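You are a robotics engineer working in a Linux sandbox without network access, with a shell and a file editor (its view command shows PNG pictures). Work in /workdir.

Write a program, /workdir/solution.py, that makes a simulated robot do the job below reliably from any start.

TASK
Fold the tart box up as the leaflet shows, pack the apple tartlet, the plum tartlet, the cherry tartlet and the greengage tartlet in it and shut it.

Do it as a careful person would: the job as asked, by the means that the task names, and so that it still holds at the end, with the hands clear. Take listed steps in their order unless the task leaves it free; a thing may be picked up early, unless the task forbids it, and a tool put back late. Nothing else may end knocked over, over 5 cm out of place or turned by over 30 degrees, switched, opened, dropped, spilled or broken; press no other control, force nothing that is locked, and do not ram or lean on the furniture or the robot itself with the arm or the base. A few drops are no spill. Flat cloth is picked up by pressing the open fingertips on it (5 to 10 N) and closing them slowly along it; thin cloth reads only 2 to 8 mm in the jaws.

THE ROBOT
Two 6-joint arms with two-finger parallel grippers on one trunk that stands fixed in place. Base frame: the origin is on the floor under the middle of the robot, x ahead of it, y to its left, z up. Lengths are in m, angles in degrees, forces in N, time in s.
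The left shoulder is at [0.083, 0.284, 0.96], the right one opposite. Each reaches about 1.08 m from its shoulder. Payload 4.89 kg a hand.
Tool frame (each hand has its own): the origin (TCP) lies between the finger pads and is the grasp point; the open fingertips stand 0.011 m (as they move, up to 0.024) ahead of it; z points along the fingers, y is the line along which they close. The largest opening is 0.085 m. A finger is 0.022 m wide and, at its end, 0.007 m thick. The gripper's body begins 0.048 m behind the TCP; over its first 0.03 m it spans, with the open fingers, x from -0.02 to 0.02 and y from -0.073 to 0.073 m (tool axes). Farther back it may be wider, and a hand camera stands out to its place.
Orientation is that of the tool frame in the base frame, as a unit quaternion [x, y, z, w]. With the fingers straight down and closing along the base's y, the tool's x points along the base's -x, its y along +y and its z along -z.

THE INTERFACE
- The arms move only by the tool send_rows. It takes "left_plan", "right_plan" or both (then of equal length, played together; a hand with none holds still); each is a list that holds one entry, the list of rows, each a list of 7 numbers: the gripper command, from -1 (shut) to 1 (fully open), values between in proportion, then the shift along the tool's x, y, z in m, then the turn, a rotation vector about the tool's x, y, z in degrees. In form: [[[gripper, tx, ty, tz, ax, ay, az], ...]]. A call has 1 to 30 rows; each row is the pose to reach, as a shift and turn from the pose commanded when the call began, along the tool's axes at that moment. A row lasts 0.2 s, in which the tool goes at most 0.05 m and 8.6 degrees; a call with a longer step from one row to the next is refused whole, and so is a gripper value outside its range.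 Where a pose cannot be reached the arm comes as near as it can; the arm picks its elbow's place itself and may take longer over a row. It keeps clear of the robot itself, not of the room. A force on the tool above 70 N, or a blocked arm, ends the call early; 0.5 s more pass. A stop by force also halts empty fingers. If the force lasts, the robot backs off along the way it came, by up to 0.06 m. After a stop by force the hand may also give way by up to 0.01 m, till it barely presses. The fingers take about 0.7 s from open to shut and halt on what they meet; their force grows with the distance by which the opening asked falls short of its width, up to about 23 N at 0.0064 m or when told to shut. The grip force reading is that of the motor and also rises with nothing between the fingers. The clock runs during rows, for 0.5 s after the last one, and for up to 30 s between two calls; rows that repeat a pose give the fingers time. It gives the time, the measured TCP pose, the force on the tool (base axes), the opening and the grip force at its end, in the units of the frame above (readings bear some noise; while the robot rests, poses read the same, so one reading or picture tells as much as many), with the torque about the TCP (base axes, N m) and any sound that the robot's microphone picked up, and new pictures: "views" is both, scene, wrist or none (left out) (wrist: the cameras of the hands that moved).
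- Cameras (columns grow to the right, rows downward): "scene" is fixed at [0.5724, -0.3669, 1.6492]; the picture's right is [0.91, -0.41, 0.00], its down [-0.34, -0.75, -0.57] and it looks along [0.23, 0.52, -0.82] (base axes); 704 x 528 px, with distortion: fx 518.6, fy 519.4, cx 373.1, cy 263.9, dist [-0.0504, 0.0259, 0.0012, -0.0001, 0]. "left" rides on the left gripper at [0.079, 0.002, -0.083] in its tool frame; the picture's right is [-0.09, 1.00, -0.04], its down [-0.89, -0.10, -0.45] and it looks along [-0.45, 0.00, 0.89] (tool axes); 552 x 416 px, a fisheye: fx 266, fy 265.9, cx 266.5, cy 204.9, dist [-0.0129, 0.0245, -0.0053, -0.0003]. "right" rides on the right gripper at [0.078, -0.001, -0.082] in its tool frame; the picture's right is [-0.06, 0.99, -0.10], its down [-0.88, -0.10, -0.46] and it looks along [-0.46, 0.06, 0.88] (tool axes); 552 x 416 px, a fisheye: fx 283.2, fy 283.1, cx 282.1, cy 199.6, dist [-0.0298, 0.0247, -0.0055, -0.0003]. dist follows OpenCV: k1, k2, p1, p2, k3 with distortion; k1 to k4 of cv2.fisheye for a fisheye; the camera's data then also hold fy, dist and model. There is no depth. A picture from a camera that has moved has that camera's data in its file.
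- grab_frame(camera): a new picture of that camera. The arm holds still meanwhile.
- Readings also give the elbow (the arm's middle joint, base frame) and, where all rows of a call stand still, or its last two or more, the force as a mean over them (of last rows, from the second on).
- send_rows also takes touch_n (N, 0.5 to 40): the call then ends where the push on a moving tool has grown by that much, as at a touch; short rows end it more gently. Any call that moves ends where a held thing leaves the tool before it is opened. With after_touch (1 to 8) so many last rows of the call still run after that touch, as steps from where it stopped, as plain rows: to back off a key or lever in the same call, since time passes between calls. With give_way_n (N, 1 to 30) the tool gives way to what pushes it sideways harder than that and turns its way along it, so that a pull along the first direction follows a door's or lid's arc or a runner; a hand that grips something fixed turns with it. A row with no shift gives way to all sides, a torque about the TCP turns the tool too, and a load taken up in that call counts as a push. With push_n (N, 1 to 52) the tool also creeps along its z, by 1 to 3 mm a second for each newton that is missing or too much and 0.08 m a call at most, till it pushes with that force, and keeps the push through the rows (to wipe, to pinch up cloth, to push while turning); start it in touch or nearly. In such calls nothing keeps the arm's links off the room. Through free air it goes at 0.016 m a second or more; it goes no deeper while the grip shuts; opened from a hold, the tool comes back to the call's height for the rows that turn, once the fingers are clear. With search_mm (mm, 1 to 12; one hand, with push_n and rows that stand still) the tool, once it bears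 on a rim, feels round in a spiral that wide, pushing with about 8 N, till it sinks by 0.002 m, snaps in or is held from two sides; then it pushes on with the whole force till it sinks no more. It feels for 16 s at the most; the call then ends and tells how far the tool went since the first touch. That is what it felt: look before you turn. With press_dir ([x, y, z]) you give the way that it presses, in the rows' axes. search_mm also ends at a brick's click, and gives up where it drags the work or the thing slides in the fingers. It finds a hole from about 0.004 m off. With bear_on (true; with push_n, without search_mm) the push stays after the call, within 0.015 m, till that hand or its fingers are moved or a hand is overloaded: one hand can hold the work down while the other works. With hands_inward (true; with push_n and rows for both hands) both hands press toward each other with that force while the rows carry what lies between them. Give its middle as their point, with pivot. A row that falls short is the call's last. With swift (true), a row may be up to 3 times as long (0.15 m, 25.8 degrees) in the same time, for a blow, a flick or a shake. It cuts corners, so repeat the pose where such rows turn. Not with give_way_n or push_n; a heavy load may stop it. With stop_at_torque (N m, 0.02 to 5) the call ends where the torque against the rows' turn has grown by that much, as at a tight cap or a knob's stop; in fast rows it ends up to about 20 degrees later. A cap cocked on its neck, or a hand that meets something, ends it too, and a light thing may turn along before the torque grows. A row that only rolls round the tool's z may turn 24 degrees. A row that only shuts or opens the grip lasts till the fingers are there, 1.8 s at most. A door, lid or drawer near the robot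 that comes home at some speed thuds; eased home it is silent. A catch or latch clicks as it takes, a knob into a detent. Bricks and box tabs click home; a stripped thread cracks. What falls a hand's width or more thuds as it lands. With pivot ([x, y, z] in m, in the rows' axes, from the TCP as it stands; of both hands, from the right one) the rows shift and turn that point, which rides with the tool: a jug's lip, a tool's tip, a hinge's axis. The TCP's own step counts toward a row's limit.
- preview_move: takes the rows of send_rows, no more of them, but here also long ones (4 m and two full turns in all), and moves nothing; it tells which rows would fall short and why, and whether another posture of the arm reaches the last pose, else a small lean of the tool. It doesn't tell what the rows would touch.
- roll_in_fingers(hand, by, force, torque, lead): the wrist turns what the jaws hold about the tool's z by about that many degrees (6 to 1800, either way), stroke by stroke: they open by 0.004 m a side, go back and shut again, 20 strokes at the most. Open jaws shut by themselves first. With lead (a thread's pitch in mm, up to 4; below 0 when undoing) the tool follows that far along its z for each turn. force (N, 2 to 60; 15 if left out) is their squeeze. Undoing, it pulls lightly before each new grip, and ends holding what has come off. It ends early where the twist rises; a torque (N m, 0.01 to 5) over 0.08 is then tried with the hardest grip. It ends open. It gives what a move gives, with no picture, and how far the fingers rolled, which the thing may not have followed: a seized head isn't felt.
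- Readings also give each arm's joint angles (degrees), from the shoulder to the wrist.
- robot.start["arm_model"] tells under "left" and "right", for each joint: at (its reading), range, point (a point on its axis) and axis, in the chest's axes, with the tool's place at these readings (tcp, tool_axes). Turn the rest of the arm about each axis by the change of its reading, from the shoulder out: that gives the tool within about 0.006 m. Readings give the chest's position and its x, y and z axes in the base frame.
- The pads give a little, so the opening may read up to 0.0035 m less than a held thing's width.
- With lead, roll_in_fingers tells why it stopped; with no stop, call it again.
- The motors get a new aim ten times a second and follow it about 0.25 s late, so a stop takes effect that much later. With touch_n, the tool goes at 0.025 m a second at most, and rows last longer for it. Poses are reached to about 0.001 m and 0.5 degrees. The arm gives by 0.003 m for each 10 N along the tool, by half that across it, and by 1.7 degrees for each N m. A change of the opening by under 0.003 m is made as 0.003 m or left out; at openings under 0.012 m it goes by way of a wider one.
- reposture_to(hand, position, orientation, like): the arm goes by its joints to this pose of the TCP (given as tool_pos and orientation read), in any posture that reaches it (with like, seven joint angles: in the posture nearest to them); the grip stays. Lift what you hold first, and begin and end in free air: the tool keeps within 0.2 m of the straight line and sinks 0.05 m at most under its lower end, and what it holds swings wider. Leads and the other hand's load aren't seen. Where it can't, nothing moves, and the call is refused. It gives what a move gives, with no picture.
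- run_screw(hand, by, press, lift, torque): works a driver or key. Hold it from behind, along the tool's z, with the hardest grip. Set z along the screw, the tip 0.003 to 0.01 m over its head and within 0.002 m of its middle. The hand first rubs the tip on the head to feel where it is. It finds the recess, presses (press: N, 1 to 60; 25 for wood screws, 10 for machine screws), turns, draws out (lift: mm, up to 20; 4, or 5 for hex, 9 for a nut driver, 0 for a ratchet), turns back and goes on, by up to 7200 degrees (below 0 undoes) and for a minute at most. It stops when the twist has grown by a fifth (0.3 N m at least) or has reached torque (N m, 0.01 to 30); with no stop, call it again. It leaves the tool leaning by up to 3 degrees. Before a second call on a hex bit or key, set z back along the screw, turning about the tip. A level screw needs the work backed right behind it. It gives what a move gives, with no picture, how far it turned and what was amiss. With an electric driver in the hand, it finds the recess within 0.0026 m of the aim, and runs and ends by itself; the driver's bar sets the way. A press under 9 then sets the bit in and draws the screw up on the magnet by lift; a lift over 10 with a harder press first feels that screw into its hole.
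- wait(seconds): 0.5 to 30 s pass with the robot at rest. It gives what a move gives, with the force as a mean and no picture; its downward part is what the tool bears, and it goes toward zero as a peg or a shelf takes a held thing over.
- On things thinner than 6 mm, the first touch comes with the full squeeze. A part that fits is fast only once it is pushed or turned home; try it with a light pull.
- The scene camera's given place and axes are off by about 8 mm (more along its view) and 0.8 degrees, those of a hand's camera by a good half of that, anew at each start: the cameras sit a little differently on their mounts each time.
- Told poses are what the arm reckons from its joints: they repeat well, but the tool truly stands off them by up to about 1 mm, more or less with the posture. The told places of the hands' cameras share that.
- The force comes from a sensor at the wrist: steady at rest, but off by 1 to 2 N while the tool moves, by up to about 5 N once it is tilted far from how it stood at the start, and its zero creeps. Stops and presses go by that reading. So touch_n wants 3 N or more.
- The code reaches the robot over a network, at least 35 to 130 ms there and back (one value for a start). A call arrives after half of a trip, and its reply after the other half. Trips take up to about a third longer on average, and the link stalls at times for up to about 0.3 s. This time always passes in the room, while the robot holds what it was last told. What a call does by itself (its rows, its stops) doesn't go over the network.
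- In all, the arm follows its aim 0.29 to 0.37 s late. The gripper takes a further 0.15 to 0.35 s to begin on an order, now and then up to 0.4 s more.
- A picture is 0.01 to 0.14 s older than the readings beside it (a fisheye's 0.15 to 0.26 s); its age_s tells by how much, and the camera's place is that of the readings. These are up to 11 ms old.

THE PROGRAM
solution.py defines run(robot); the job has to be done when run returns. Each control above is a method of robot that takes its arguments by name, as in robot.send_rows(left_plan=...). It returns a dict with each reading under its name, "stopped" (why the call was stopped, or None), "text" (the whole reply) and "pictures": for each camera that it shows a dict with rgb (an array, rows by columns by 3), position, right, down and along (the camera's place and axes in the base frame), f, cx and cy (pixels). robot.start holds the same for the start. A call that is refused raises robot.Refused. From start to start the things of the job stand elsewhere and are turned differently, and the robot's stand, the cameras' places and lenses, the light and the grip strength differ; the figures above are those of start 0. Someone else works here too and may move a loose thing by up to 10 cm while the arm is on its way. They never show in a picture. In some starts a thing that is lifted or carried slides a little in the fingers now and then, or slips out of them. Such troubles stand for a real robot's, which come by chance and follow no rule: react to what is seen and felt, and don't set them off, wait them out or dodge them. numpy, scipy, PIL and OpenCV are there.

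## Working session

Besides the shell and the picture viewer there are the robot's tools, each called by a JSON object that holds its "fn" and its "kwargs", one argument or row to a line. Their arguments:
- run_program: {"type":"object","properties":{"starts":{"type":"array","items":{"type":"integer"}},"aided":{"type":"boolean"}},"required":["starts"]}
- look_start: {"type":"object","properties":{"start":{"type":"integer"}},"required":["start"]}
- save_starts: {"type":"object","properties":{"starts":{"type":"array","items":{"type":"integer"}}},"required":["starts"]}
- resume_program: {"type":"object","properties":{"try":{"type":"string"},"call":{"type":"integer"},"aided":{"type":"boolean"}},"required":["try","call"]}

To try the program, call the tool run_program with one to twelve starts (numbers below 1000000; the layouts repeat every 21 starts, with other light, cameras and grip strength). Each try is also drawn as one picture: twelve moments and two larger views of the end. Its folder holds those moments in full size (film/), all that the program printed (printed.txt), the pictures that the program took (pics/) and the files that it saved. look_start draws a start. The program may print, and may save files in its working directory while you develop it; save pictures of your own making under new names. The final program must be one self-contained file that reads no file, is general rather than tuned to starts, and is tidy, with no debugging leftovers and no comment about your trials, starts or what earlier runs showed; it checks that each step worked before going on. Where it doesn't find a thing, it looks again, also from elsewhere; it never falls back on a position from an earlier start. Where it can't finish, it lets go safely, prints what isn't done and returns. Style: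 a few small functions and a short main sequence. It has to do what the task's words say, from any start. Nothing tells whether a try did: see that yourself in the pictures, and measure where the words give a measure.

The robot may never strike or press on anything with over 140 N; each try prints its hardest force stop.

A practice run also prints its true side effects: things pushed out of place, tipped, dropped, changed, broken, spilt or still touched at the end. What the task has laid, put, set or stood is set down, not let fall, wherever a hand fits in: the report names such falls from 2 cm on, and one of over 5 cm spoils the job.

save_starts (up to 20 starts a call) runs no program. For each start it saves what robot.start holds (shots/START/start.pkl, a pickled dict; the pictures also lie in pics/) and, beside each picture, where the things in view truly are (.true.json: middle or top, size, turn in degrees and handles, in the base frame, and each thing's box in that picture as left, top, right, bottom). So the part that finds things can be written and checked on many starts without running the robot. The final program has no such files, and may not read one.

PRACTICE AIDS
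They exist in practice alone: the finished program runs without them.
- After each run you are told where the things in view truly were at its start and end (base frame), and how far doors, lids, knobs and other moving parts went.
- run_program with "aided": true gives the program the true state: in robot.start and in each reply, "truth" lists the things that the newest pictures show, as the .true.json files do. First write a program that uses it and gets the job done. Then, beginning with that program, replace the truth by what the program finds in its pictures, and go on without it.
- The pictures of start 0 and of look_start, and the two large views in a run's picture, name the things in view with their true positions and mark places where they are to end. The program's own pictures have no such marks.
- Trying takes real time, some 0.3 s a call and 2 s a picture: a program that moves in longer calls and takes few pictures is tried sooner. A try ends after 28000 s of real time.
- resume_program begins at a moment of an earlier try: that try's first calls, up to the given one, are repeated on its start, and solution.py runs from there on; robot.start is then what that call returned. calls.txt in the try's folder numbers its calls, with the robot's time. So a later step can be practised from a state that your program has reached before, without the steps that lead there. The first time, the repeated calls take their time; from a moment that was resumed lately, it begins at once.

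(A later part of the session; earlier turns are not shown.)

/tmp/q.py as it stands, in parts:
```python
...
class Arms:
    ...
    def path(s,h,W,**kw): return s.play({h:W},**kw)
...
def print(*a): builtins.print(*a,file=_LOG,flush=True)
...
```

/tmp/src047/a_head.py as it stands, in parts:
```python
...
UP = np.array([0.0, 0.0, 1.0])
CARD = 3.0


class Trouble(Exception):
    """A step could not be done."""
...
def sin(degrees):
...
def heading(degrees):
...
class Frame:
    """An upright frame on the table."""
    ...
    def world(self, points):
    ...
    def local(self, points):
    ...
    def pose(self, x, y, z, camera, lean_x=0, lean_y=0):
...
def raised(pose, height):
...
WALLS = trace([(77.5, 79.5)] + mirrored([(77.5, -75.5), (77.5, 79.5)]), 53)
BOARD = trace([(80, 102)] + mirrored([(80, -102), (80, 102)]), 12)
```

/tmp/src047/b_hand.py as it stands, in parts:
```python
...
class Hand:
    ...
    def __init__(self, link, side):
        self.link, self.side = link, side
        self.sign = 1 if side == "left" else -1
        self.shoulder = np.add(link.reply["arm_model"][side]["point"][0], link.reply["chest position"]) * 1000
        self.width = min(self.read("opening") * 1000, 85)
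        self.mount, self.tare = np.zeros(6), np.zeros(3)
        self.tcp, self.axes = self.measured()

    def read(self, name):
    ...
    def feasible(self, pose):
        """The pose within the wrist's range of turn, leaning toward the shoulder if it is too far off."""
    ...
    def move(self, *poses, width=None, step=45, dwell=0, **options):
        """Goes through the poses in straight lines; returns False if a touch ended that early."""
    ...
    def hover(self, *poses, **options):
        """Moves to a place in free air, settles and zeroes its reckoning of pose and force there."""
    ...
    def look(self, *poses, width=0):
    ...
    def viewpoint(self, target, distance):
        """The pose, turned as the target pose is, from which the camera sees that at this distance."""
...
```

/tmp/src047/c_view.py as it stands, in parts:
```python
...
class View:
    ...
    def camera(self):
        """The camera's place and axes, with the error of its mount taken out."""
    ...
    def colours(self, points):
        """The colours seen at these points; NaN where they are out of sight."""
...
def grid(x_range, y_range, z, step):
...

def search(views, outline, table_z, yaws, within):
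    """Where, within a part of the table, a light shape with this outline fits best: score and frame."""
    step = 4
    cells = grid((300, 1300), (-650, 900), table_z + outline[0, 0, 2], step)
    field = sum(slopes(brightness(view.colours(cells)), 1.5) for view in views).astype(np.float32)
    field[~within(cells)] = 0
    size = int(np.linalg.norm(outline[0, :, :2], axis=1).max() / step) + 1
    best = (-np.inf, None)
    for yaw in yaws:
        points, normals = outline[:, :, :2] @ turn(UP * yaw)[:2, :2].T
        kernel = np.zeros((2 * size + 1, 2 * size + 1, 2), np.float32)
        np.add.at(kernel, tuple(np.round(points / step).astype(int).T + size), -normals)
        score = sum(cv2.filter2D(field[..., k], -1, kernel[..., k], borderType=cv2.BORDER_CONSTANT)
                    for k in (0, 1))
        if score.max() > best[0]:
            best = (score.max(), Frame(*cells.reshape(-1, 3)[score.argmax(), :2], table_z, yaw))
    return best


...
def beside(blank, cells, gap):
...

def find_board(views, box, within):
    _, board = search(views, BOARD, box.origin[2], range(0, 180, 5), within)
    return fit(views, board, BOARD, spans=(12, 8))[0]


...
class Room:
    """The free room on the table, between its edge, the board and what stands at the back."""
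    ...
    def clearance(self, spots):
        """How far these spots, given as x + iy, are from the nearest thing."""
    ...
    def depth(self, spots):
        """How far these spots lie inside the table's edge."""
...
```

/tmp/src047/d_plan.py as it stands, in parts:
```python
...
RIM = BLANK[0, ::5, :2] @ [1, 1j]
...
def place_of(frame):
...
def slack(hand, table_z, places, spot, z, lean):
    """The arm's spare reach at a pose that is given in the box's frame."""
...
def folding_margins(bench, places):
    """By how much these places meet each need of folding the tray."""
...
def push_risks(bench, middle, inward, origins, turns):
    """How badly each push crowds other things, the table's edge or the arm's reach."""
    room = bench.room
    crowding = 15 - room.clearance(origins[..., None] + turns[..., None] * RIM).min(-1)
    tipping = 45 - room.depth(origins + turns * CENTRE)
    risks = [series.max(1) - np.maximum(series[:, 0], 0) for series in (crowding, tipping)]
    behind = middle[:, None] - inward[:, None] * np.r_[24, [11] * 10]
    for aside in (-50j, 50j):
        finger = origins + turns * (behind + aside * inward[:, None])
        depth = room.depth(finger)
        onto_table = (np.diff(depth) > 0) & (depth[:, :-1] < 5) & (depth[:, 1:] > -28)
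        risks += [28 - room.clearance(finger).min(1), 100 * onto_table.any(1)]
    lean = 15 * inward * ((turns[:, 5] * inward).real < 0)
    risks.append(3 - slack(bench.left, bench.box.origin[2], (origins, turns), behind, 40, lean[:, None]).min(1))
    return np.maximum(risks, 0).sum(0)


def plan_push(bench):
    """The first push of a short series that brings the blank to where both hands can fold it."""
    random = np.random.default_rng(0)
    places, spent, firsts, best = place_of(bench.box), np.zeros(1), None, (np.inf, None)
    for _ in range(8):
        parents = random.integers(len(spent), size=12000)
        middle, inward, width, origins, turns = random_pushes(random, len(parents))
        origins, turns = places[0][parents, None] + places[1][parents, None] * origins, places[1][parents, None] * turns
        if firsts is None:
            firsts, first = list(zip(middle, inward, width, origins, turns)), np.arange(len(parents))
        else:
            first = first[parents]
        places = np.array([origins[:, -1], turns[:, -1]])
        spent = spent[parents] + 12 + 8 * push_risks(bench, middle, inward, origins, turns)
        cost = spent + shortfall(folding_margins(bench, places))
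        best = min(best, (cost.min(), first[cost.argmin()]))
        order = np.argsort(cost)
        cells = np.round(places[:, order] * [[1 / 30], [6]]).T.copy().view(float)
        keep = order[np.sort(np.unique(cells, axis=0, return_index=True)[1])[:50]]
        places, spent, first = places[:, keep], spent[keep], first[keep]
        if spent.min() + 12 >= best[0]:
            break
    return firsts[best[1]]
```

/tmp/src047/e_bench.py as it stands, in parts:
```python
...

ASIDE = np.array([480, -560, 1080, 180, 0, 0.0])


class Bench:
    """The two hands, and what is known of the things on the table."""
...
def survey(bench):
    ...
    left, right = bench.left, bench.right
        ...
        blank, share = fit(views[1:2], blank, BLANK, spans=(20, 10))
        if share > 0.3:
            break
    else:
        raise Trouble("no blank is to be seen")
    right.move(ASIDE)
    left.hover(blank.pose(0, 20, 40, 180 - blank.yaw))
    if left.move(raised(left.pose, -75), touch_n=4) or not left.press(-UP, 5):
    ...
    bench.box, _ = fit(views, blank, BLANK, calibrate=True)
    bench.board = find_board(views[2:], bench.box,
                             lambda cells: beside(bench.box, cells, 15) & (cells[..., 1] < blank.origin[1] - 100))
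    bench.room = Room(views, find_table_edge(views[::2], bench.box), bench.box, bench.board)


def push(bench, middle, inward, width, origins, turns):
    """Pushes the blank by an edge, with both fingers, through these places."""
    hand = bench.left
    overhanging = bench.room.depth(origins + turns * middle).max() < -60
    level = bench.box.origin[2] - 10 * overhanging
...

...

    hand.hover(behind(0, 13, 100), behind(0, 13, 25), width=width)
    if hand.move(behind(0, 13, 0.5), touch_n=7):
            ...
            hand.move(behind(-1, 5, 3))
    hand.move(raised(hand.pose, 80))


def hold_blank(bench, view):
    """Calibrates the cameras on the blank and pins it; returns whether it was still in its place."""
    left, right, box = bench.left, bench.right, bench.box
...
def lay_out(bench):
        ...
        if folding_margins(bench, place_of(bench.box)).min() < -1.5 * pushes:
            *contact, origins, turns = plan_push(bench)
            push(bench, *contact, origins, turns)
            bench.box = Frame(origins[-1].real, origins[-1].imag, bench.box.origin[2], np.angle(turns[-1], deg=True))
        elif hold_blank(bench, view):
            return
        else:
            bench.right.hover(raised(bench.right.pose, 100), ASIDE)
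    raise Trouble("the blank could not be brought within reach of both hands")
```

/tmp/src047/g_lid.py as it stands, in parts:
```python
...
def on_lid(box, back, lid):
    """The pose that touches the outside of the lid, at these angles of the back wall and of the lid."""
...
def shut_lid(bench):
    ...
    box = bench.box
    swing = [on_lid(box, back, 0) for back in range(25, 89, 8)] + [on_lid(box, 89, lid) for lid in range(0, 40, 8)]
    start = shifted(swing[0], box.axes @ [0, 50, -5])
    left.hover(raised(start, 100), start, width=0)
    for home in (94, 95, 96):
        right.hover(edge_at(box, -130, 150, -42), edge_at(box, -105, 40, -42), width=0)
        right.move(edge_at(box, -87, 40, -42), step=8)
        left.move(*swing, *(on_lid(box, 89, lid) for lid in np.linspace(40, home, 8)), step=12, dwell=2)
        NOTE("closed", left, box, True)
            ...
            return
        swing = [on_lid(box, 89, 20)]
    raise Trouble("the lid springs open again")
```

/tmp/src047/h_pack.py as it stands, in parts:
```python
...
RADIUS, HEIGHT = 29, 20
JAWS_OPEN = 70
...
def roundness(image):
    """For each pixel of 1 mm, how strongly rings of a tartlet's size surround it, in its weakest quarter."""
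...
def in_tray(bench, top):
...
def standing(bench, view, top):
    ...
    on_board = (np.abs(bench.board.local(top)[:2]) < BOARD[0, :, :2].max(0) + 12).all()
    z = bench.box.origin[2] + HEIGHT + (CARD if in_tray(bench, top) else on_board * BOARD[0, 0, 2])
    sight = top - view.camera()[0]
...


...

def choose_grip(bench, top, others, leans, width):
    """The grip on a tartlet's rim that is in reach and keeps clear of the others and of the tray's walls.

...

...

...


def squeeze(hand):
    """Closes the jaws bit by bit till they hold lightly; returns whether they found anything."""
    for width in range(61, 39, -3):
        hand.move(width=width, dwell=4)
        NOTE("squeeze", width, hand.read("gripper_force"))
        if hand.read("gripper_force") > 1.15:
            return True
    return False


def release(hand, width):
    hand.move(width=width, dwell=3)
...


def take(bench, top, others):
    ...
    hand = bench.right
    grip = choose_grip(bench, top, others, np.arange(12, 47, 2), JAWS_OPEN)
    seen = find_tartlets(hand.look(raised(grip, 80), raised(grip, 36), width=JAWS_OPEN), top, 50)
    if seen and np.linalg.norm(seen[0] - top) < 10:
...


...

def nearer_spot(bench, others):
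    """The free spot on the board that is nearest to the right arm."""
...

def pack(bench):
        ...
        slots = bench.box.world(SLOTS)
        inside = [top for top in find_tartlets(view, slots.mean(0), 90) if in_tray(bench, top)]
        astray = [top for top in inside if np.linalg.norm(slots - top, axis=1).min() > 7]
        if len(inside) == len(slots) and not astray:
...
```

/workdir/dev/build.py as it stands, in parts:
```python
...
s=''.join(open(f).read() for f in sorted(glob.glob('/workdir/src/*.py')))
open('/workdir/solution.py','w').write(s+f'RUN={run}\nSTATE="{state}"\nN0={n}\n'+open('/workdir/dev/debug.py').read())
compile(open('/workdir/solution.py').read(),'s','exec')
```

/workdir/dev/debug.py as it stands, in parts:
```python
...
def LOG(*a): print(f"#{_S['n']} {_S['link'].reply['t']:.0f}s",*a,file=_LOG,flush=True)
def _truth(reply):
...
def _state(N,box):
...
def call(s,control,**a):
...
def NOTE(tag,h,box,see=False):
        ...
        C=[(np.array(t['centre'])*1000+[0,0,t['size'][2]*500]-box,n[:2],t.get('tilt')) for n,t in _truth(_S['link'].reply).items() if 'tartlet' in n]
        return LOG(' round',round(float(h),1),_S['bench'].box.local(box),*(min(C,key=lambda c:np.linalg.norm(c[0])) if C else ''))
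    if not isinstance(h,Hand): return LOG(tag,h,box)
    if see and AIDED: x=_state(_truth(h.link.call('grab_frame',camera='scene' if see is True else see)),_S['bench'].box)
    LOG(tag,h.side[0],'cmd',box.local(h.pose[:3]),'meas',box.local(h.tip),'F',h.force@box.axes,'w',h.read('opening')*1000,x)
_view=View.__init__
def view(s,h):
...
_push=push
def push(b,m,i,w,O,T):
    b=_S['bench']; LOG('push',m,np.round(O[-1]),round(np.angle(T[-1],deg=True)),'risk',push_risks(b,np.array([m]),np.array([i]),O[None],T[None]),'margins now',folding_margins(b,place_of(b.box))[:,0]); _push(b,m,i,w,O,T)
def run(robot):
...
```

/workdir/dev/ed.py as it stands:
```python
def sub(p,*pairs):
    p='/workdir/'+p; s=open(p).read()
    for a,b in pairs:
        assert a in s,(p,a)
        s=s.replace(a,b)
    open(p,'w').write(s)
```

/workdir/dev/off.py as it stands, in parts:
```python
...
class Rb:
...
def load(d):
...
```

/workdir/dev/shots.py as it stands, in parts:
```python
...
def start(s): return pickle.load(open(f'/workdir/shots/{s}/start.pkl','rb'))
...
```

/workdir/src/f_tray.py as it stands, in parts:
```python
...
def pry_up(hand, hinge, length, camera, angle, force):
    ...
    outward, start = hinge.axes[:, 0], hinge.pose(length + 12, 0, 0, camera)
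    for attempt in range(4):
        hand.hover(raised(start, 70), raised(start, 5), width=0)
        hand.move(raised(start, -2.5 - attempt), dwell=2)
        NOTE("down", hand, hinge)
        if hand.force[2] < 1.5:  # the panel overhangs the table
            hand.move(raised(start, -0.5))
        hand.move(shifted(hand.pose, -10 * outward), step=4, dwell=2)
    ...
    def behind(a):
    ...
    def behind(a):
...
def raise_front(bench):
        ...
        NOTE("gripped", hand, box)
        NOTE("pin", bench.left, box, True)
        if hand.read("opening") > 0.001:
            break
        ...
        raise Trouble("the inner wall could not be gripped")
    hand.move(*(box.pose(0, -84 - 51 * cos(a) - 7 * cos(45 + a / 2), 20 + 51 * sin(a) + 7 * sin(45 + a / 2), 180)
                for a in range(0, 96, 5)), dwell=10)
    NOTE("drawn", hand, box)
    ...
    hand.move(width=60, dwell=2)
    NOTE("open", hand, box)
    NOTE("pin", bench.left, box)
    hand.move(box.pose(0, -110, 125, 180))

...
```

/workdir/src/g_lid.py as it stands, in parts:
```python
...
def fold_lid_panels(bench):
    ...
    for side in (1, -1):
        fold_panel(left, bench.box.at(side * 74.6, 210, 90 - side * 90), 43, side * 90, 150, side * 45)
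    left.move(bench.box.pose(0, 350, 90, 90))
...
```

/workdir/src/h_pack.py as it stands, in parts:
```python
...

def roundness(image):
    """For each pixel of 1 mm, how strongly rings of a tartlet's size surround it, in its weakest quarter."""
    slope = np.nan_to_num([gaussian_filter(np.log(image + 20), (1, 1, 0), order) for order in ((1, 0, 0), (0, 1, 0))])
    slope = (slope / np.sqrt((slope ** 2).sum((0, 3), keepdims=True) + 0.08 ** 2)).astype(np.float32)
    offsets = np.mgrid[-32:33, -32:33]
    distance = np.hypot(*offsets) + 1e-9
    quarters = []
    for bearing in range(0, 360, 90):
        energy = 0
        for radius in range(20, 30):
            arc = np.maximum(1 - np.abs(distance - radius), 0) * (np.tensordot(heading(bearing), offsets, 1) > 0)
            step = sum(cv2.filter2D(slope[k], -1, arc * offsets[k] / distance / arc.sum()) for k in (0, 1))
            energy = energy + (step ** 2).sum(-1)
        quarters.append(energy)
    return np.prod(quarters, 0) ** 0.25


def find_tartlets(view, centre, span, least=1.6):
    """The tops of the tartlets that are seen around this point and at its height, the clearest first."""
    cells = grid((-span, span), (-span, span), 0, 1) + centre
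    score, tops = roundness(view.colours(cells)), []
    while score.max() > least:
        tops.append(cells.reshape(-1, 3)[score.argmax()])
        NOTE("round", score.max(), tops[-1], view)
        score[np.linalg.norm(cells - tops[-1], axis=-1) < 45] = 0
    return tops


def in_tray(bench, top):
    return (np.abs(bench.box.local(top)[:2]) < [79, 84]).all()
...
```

```bash
cd /workdir && python - <<'EOF'
import sys; sys.path.insert(0,'dev')
from ed import sub
# --- tartlet finder moves to the seeing section
s=open('src/h_pack.py').read()
a=s.index('def roundness'); b=s.index('def in_tray')
open('src/h_pack.py','w').write(s[:a]+s[b:])
sub('src/c_view.py',("def find_board(views, box, within):",'''def roundness(image):
    """For each pixel of 1 mm, how strongly rings of a tartlet's size surround it on all four sides."""
    slope = np.nan_to_num([gaussian_filter(np.log(image + 20), (1, 1, 0), order) for order in ((1, 0, 0), (0, 1, 0))])
    slope = (slope / np.sqrt((slope ** 2).sum((0, 3), keepdims=True) + 0.08 ** 2)).astype(np.float32)
    offsets = np.mgrid[-32:33, -32:33]
    distance = np.hypot(*offsets) + 1e-9
    sides = []
    for bearing in range(0, 360, 90):
        energy = 0
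        for radius in range(20, 30):
            arc = np.maximum(1 - np.abs(distance - radius), 0) * (np.tensordot(heading(bearing), offsets, 1) > 0)
            step = sum(correlate(slope[k], arc * offsets[k] / distance / arc.sum()) for k in (0, 1))
            energy = energy + (step ** 2).sum(-1)
        sides.append(energy)
    return np.prod(sides, 0) ** 0.25


def find_tartlets(view, cells, least=1.6):
    """The cells of this 1 mm grid at which the tops of tartlets are seen, the clearest first."""
    score, tops = roundness(view.colours(cells)), []
    while score.max() > least:
        tops.append(cells.reshape(-1, 3)[score.argmax()])
        NOTE("round", score.max(), tops[-1], view)
        score[np.linalg.norm(cells - tops[-1], axis=-1) < 45] = 0
    return tops


def find_board(views, table_z, spot, within):'''),
("""    _, board = search(views, BOARD, box.origin[2], range(0, 180, 5), within)
""","""    _, board = search(views, BOARD, table_z, range(0, 180, 5),
                      lambda cells: within(cells) & (np.linalg.norm(cells - spot, axis=-1) < 220))
"""),
("def search(views,",'''def correlate(image, kernel):
    return cv2.filter2D(image, -1, kernel, borderType=cv2.BORDER_CONSTANT)


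def search(views,'''),
("""        score = sum(cv2.filter2D(field[..., k], -1, kernel[..., k], borderType=cv2.BORDER_CONSTANT)
                    for k in (0, 1))
""","""        score = sum(correlate(field[..., k], kernel[..., k]) for k in (0, 1))
"""))
sub('src/e_bench.py',
("""        if share > 0.3:
            break
    else:
        raise Trouble("no blank is to be seen")
    right.move(ASIDE)
""","""        tops = find_tartlets(views[-1], grid((550, 1200), (-600, 200), blank.origin[2] + 30, 1))
        if share > 0.3 and tops:
            break
    else:
        raise Trouble("the blank or the tartlets are not to be seen")
    right.move(right.aside)
"""),
("""    bench.board = find_board(views[2:], bench.box,
                             lambda cells: beside(bench.box, cells, 15) & (cells[..., 1] < blank.origin[1] - 100))
""","""    bench.board = find_board(views[2:], blank.origin[2], np.median(tops[:3], 0),
                             lambda cells: beside(bench.box, cells, 15))
"""),
("ASIDE = np.array([480, -560, 1080, 180, 0, 0.0])\n\n\n",""),
("def push(bench, middle,","def push(bench, hand, middle,"),
("""    hand = bench.left
    overhanging""","    overhanging"),
("""            *contact, origins, turns = plan_push(bench)
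            push(bench, *contact, origins, turns)
            bench.box = Frame(origins[-1].real, origins[-1].imag, bench.box.origin[2], np.angle(turns[-1], deg=True))
""","""            push(bench, *plan_push(bench))
"""),
("""    hand.hover(behind(0, 13, 100), behind""","""    if hand is bench.right:
        bench.left.move(bench.left.aside)
    hand.hover(behind(0, 13, 100), behind"""),
("""    hand.move(raised(hand.pose, 80))
""","""    hand.move(raised(hand.pose, 80))
    if hand is bench.right:
        hand.move(hand.aside)
    bench.box = Frame(origins[-1].real, origins[-1].imag, bench.box.origin[2], np.angle(turns[-1], deg=True))
"""),
("100), ASIDE)","100), bench.right.aside)"))
sub('src/b_hand.py',("        self.width = min(self.read","        self.aside = np.array([480, 560 * self.sign, 1080, 180, 0, 0.0])\n        self.width = min(self.read"))
sub('src/d_plan.py',
('''    """How badly each push crowds other things, the table's edge or the arm's reach."""''','''    """How badly each push crowds other things, the table's edge or the reach, and if it needs the right hand."""'''),
("""    risks.append(3 - slack(bench.left, bench.box.origin[2], (origins, turns), behind, 40, lean[:, None]).min(1))
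    return np.maximum(risks, 0).sum(0)
""","""    left, right = (3 - slack(hand, bench.box.origin[2], (origins, turns), behind, 40, lean[:, None]).min(1)
                   for hand in (bench.left, bench.right))
    return np.maximum(risks + [np.minimum(left, right)], 0).sum(0), left > np.maximum(right, 0)
"""),
("""        if firsts is None:
            firsts, first = list(zip(middle, inward, width, origins, turns)), np.arange(len(parents))
""","""        risks, by_right = push_risks(bench, middle, inward, origins, turns)
        if firsts is None:
            hands = np.where(by_right, bench.right, bench.left)
            firsts, first = list(zip(hands, middle, inward, width, origins, turns)), np.arange(len(parents))
"""),
("12 + 8 * push_risks(bench, middle, inward, origins, turns)","12 + 8 * risks + 6 * by_right"))
sub('src/f_tray.py',
("""    for attempt in range(4):
        hand.hover(raised(start, 70)""","""    for attempt, height in enumerate((-0.5, 0.7, -1.5, 1.8)):
        hand.hover(raised(start, 70)"""),
("""  # the panel overhangs the table
            hand.move(raised(start, -0.5))""","""  # the fingers are beyond the table's edge
            hand.move(raised(start, height))"""),
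("20 + 51 * sin(a) + 7 * sin(45 + a / 2), 180)\n                for a in range(0, 96, 5))","14 + 51 * sin(a) + 7 * sin(45 + a / 2), 180)\n                for a in range(5, 96, 5))"))
sub('src/g_lid.py',("side * 90, 150, side * 45)","side * 90, 162, side * 45)"))
sub('dev/debug.py',("def push(b,m,i,w,O,T):","def push(b,h,m,i,w,O,T):"),("LOG('push',m,","LOG('push',h.side,m,"),("O[None],T[None]),","O[None],T[None])[0],"),("_push(b,m,","_push(b,h,m,"),
("_S['bench'].box.local(box),*","_S['bench'].box.local(box) if _S['bench'].box else box,*"))
EOF
cat > dev/t2.py <<'EOF'
"""planner simulation on recorded rooms; argv[1]: number of random extra poses per room"""
exec(open('/workdir/dev/off.py').read())
NOTE=lambda *a:None
from multiprocessing import Pool
rooms={}
for x in sorted(glob.glob('/workdir/runs/*/state_lay_out.pkl')): rooms[int(x.split('start')[1].split('/')[0])%21]=x
def sim(a):
    s,k=a; rng=np.random.default_rng(s*100+k); d=pickle.load(open(rooms[s],'rb'))
    b=Bench(Rb(start(s))); b.box=Frame(*d['box']); b.room=Room.__new__(Room); b.room.edge=Frame(*d['edge']); z=b.box.origin[2]
    b.room.cells=grid((200,1300),(-600,800),z,5); b.room.clearances=d['clear']*3.
    while k:
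        b.box=Frame(rng.uniform(690,840),rng.uniform(-60,500),z,rng.uniform(-50,50) if rng.random()<.75 else rng.uniform(165,195)); O,T=place_of(b.box)
        if b.room.clearance(O+T*RIM).min()>20 and b.room.depth(O+T*RIM).min()>-15: break
    s0=f'{s}.{k} {b.box.origin[:2]} {b.box.yaw:.0f}:'; n=0; worst=99; H=''; R=0
    while folding_margins(b,place_of(b.box)).min()<-1.5*n and n<16:
        h,m,i,w,O,T=plan_push(b); n+=1; H+=h.side[0]; R=max(R,push_risks(b,np.array([m]),np.array([i]),O[None],T[None])[0][0])
        worst=min(worst,b.room.clearance(O[:,None]+T[:,None]*RIM).min())
        e=O[-1]+complex(*rng.normal(0,3,2)); b.box=Frame(e.real,e.imag,z,np.angle(T[-1],deg=True)+rng.normal(0,1))
    return f'{s0} {H} risk {R:.0f} clear {worst:.0f} end {b.box.origin[:2].round()} {b.box.yaw:.0f} margin {folding_margins(b,place_of(b.box)).min():.0f}'
with Pool(2) as p:
    for r in p.map(sim,[(s,k) for s in sorted(rooms) for k in eval(sys.argv[1])],1): print(r)
EOF
time OMP_NUM_THREADS=1 python dev/t2.py "[0]"
```

```text
0.0 [833.  426.3] -179: llll risk 1 clear 57 end [718. 249.] -1 margin 6
1.0 [802.1 133.5] -11: ll risk 0 clear 24 end [666. 173.] 1 margin 24
2.0 [797.6 126.1] 16: l risk 0 clear 36 end [745. 221.] -3 margin 24
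3.0 [806.4 -47.6] 47: rl risk 1 clear -9 end [701. 119.] 7 margin 16
4.0 [812.5  57.1] -12: l risk 0 clear 24 end [710.  90.] -1 margin 23
5.0 [812.4 375.4] 23: ll risk 0 clear 36 end [771. 201.] -3 margin -2
6.0 [814.  110.8] -0: ll risk 0 clear 45 end [771. 173.] 2 margin 1
7.0 [758.8 133.4] 30: l risk 0 clear 99 end [668.  85.] 5 margin 16
8.0 [816.   87.9] 34: ll risk 6 clear 9 end [712.  69.] -2 margin 18
9.0 [763.2 236.5] -26: l risk 0 clear 99 end [719. 247.] 1 margin 23
10.0 [747.6 243. ] 16: l risk 0 clear 15 end [678. 243.] 7 margin 10
11.0 [792.1 225.4] 173: lrll risk 0 clear 18 end [667. 150.] 5 margin 14
12.0 [726.8 116.4] -9:  risk 0 clear 99 end [727. 116.] -9 margin 14
14.0 [769.  196.8] -35: l risk 0 clear 63 end [700. 206.] -6 margin 23
19.0 [742.3 280.9] 17: l risk 0 clear 99 end [680. 269.] 4 margin 25
real	0m15.352s
user	0m21.632s
sys	0m5.784s
```

```bash
cd /workdir && time OMP_NUM_THREADS=1 python dev/t2.py "range(1,9)" > /tmp/p.txt; wc -l /tmp/p.txt; awk '{for(i=1;i<=NF;i++){if($i=="risk")r=$(i+1);if($i=="clear")c=$(i+1);if($i=="margin")m=$(i+1); if($i=="risk")h=$(i-1)}; if(r>5||c<8||m<-4||length(h)>5)print}' /tmp/p.txt
```

```text
120 /tmp/p.txt
0.2 [792.  415.6] -9: l risk 13 clear 39 end [745. 201.] -3 margin 16
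2.6 [819.3 157.5] 175: lllll risk 9 clear 6 end [716. 136.] -5 margin 22
3.7 [773.9 320.3] 169: llll risk 7 clear 30 end [685. 254.] 9 margin 12
5.2 [813.8 431.9] -171: lllllll risk 40 clear 15 end [765. 212.] -1 margin -7
5.3 [817.8 407.8] -177: llllll risk 83 clear 30 end [766. 200.] -1 margin -7
5.4 [825.7 475.9] -167: lllll risk 20 clear 24 end [767. 202.] -0 margin -5
5.5 [822.6 469.3] -170: llllll risk 39 clear 39 end [765. 200.] -1 margin -8
5.7 [838.8 391.2] 180: lllll risk 67 clear 12 end [772. 220.] -4 margin -2
5.8 [834.8 487. ] -167: lllll risk 22 clear 30 end [770. 215.] -4 margin -1
6.1 [839.8 426.8] -6: ll risk 35 clear 30 end [769. 182.] 3 margin -1
6.2 [838.2 380.1] -170: llll risk 38 clear 15 end [767. 178.] 1 margin -3
6.3 [821.4 459.9] -179: lllll risk 24 clear 15 end [765. 150.] 5 margin -6
6.4 [828.5 400.8] 178: lllll risk 31 clear 15 end [776. 187.] 1 margin -2
6.5 [838.9 438.3] 178: lllllll risk 36 clear 9 end [765. 180.] -1 margin -6
6.6 [829.2 451.7] 178: lllll risk 16 clear 6 end [771. 163.] 4 margin 0
6.7 [831.1 249.3] 179: llllllll risk 41 clear -9 end [765. 186.] 5 margin -5
8.7 [803.7 442.2] -20: l risk 34 clear 21 end [735. 236.] -3 margin 20
10.2 [787.7 478.9] 165: llll risk 14 clear 18 end [682. 283.] 3 margin 16
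10.7 [778.3 441.4] -30: l risk 13 clear 39 end [699. 260.] -2 margin 17
11.1 [765.2  -7.8] 178: rllrl risk 6 clear 15 end [679. 124.] 1 margin 26
12.3 [770.3 123.9] 172: lrll risk 0 clear 6 end [703. 194.] -5 margin 27
19.3 [837.  269.7] -166: llll risk 41 clear 12 end [647. 297.] 6 margin 20
19.5 [774.2 465.8] 180: lllll risk 32 clear 21 end [668. 236.] 0 margin 17
19.6 [808.3 301.5] -170: llll risk 16 clear 24 end [662. 300.] 1 margin 19
19.8 [765.1 445.6] 176: lll risk 13 clear 9 end [653. 193.] 12 margin 2
real	3m39.443s
user	5m38.512s
sys	1m31.098s
```

```bash
cd /workdir && python - <<'EOF'
import sys; sys.path.insert(0,'dev')
from ed import sub
s=open('src/h_pack.py').read()
def swap(s,a,b,new):
    return s[:s.index(a)]+new+s[s.index(b):]
s=swap(s,'def in_tray','def choose_grip','''def around(centre, span):
    return grid((-span, span), (-span, span), 0, 1) + centre


def off_box(box, points):
    return (np.abs(box.local(points)[..., :2] - [0, 100]) > [98, 200]).any(-1)


def standing(board, view, top):
    """Moves a top along the line of sight, to the height that goes with what the tartlet stands on."""
    on_board = (np.abs(board.local(top)[:2]) < BOARD[0, :, :2].max(0) + 12).all()
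    sight = top - view.camera()[0]
    return top + sight * (board.origin[2] + on_board * BOARD_TOP + HEIGHT - top[2]) / sight[2]


def loose_tartlets(bench, count):
    """Looks for the tartlets outside the tray: over the board, and then round about."""
    hand, box, tops = bench.right, bench.box, []
    for spot in (bench.board.origin, (bench.board.origin + box.origin) / 2, box.world([120, -60, 0])):
        view = hand.look(hand.viewpoint(np.r_[spot, 180, 0, 0], 320))
        if spot is bench.board.origin:
            bench.board = find_board([view], box.origin[2], spot, lambda cells: off_box(box, cells))
        for top in find_tartlets(view, around(spot + 30 * UP, 210)):
            top = standing(bench.board, view, top)
            if off_box(box, top) and all(np.linalg.norm(top - other) > 40 for other in tops):
                tops.append(top)
        if len(tops) >= count:
            break
    return tops[:count]


''')
s=swap(s,'def squeeze','def release','''def squeeze(hand):
    """Closes the jaws bit by bit till they hold lightly; returns whether they found anything."""
    for width in range(min(hand.width - 3, 61), 39, -3):
        hand.move(width=width, dwell=4)
        NOTE("squeeze", width, hand.read("gripper_force"))
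        if hand.read("gripper_force") > 1.15:
            return True
    return False


''')
s=s.replace("width=JAWS_OPEN), top, 50)","width=JAWS_OPEN), around(top, 50))")
s=swap(s,'def put','def nearer_spot','''def carry(bench, grip, others):
    """Carries the tartlet to above this grip, no higher than the walls and tartlets on the way require."""
    hand = bench.right
    track = np.linspace(hand.feasible(hand.pose), hand.feasible(grip), 25)
    things = np.vstack([bench.box.world(WALLS[0]), *others])
    near = np.linalg.norm(track[:, None, :2] - things[:, :2], axis=-1) < 68
    track[:, 2] = (near * things[:, 2]).max(1, initial=bench.box.origin[2] + BOARD_TOP) + 20
    track[:, 4:] = -np.linalg.norm(grip[4:]) * heading(track[:, 3]).T
    hand.move(*track, step=20)


def put(bench, lean, top, others):
    """Sets the tartlet down with its top here, unless it slips out on the way."""
    hand = bench.right
    grip = choose_grip(bench, top, others, [lean], hand.width + 8)
    carry(bench, grip, others)
    NOTE("carried", hand, bench.box, "right")
    if hand.read("gripper_force") > 0.5 or squeeze(hand):
        hand.move(raised(grip, min(26, hand.pose[2] - grip[2])), step=12)
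        hand.move(raised(grip, -0.5), step=2.5, touch_n=4)
        NOTE("set", hand, bench.box)
    release(hand, hand.width + 8)


''')
s=s.replace("""        inside = [top for top in find_tartlets(view, slots.mean(0), 90) if in_tray(bench, top)]
""","""        inside = find_tartlets(view, bench.box.world(grid((-74, 75), (-70, 76), CARD + HEIGHT, 1)), least=2.2)
""").replace("BOARD[0, 0, 2]","BOARD_TOP")
open('src/h_pack.py','w').write(s)
sub('src/a_head.py',("CARD = 3.0\n","CARD = 3.0\nBOARD_TOP = 12.0\n"),("(80, 102)]), 12)","(80, 102)]), BOARD_TOP)"))
sub('dev/debug.py',("    if see and AIDED: x=_state(_truth(h.link.call('grab_frame',camera='scene' if see is True else see)),_S['bench'].box)\n",
"""    if tag=='carried':
        x=f"grip {h.read('gripper_force')} "
        if AIDED: x+=str(min([(np.array(t['centre'])*1000-h.tip,n[:2],t.get('tilt')) for n,t in _truth(h.link.call('grab_frame',camera=see)).items() if 'tartlet' in n]+[(np.full(3,999),)],key=lambda c:np.linalg.norm(c[0])))
    elif see and AIDED: x=_state(_truth(h.link.call('grab_frame',camera='scene' if see is True else see)),_S['bench'].box)
"""))
EOF
python - <<'EOF'
# reach along carry tracks seen so far: constant lean vs. linear lean
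exec(open('/workdir/dev/off.py').read())
import re
b=Bench(Rb(start(0))); h=b.right
for f in sorted(glob.glob('/workdir/runs/04[67]*/log.txt')):
    L=open(f).read().split('\n'); G=[]
    for l in L:
        if ' grip [' in l: G.append(np.array(re.search(r'\[(.*?)\]',l).group(1).split(),float))
        if ' carried ' in l:
            t=np.linspace(h.feasible(G[-2]),h.feasible(G[-1]),25); t[:,2]=G[-2][2]+20; u=t.copy(); u[:,4:]=-np.linalg.norm(G[-1][4:])*heading(t[:,3]).T
            tilt=lambda T:np.array([np.linalg.norm(h.feasible(p)[4:]-q[4:]) for p,q in zip(T,u)]).max()
            print(f[14:25],t[0,[0,1,3]],t[-1,[0,1,3]],round(np.linalg.norm(G[-1][4:])),'tilt linear %.0f const %.0f'%(tilt(t),tilt(u)))
EOF
```

```text
046_start12 [ 926.2 -162.3  111. ] [694.4 143.5 132. ] 12 tilt linear 0 const 0
046_start12 [ 975.7 -259.7   78. ] [688.9  79.7 225. ] 12 tilt linear 9 const 0
046_start12 [1020.5 -124.8   24. ] [ 914.5 -171.1  114. ] 22 tilt linear 6 const 0
046_start12 [ 914.  -171.7  123. ] [758.1 137.9  39. ] 12 tilt linear 3 const 0
046_start12 [1061.9 -213.9   27. ] [ 914.5 -170.5  111. ] 28 tilt linear 7 const 0
046_start12 [ 915.1 -172.9  123. ] [752.7  74.2 312. ] 12 tilt linear 13 const 2
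047_start1/ [ 763.3 -242.6  180. ] [627.2 131.7 150. ] 12 tilt linear 0 const 0
047_start1/ [ 810.5 -328.7  180. ] [643.6  69.7 249. ] 12 tilt linear 2 const 0
047_start1/ [ 812.6 -161.   180. ] [689.2 147.6  57. ] 12 tilt linear 6 const 0
047_start4/ [ 765.8 -233.3  180. ] [677.6 112.  126. ] 12 tilt linear 1 const 0
047_start4/ [ 846.4 -281.7  180. ] [672.5  48.1 228. ] 12 tilt linear 1 const 0
047_start4/ [ 856.4 -192.3  180. ] [739.1 106.9 141. ] 12 tilt linear 1 const 0
047_start4/ [ 899.9 -302.   180. ] [740.   45.4 309. ] 12 tilt linear 7 const 0
047_start5/ [903.3 -40.9  96. ] [745.4 122.9 141. ] 12 tilt linear 1 const 0
047_start5/ [ 954.9 -124.6   72. ] [752.3  58.7 240. ] 12 tilt linear 11 const 2
047_start5/ [968.  -59.3  42. ] [809.8 129.3  42. ] 16 tilt linear 0 const 0
047_start5/ [1025.7    0.2   30. ] [871.6 -57.  114. ] 38 tilt linear 10 const 0
047_start5/ [843.8 -66.9 171. ] [815.9  65.5 321. ] 12 tilt linear 9 const 3
047_start9/ [ 821.1 -160.   174. ] [685.4  65.8 153. ] 12 tilt linear 0 const 0
047_start9/ [684.8  68.2 141. ] [ 792.9 -156.1  147. ] 40 tilt linear 0 const 0
```

```bash
cd /workdir && python - <<'EOF'
import sys; sys.path.insert(0,'dev')
from ed import sub
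sub('src/h_pack.py',("np.arange(12, 47, 2), JAWS_OPEN)","range(12, 47, 2) if off_box(bench.box, top) else [12], JAWS_OPEN)"))
sub('src/g_lid.py',
("""    swing = [on_lid(box, back, 0) for back in range(25, 89, 8)] + [on_lid(box, 89, lid) for lid in range(0, 40, 8)]
""","""    swing = [on_lid(box, back, 0) for back in range(25, 89, 8)]
"""),
("""    left.hover(raised(start, 100), start, width=0)
    for home in (94, 95, 96):
""","""    for home in (94, 95, 96):
        left.hover(raised(start, 100), start, width=0)
"""),
("np.linspace(40, home, 8)), step=12, dwell=2)","np.linspace(0, home, 13)), dwell=2, touch_n=35)"),
("        swing = [on_lid(box, 89, 20)]\n",""))
sub('src/f_tray.py',("""        NOTE("pin", bench.left, box, True)
        if hand""","        if hand"),("""    NOTE("open", hand, box)
    NOTE("pin", bench.left, box)
""",""))
EOF
python dev/build.py survey shut_lid
```

```text
(no output)
```

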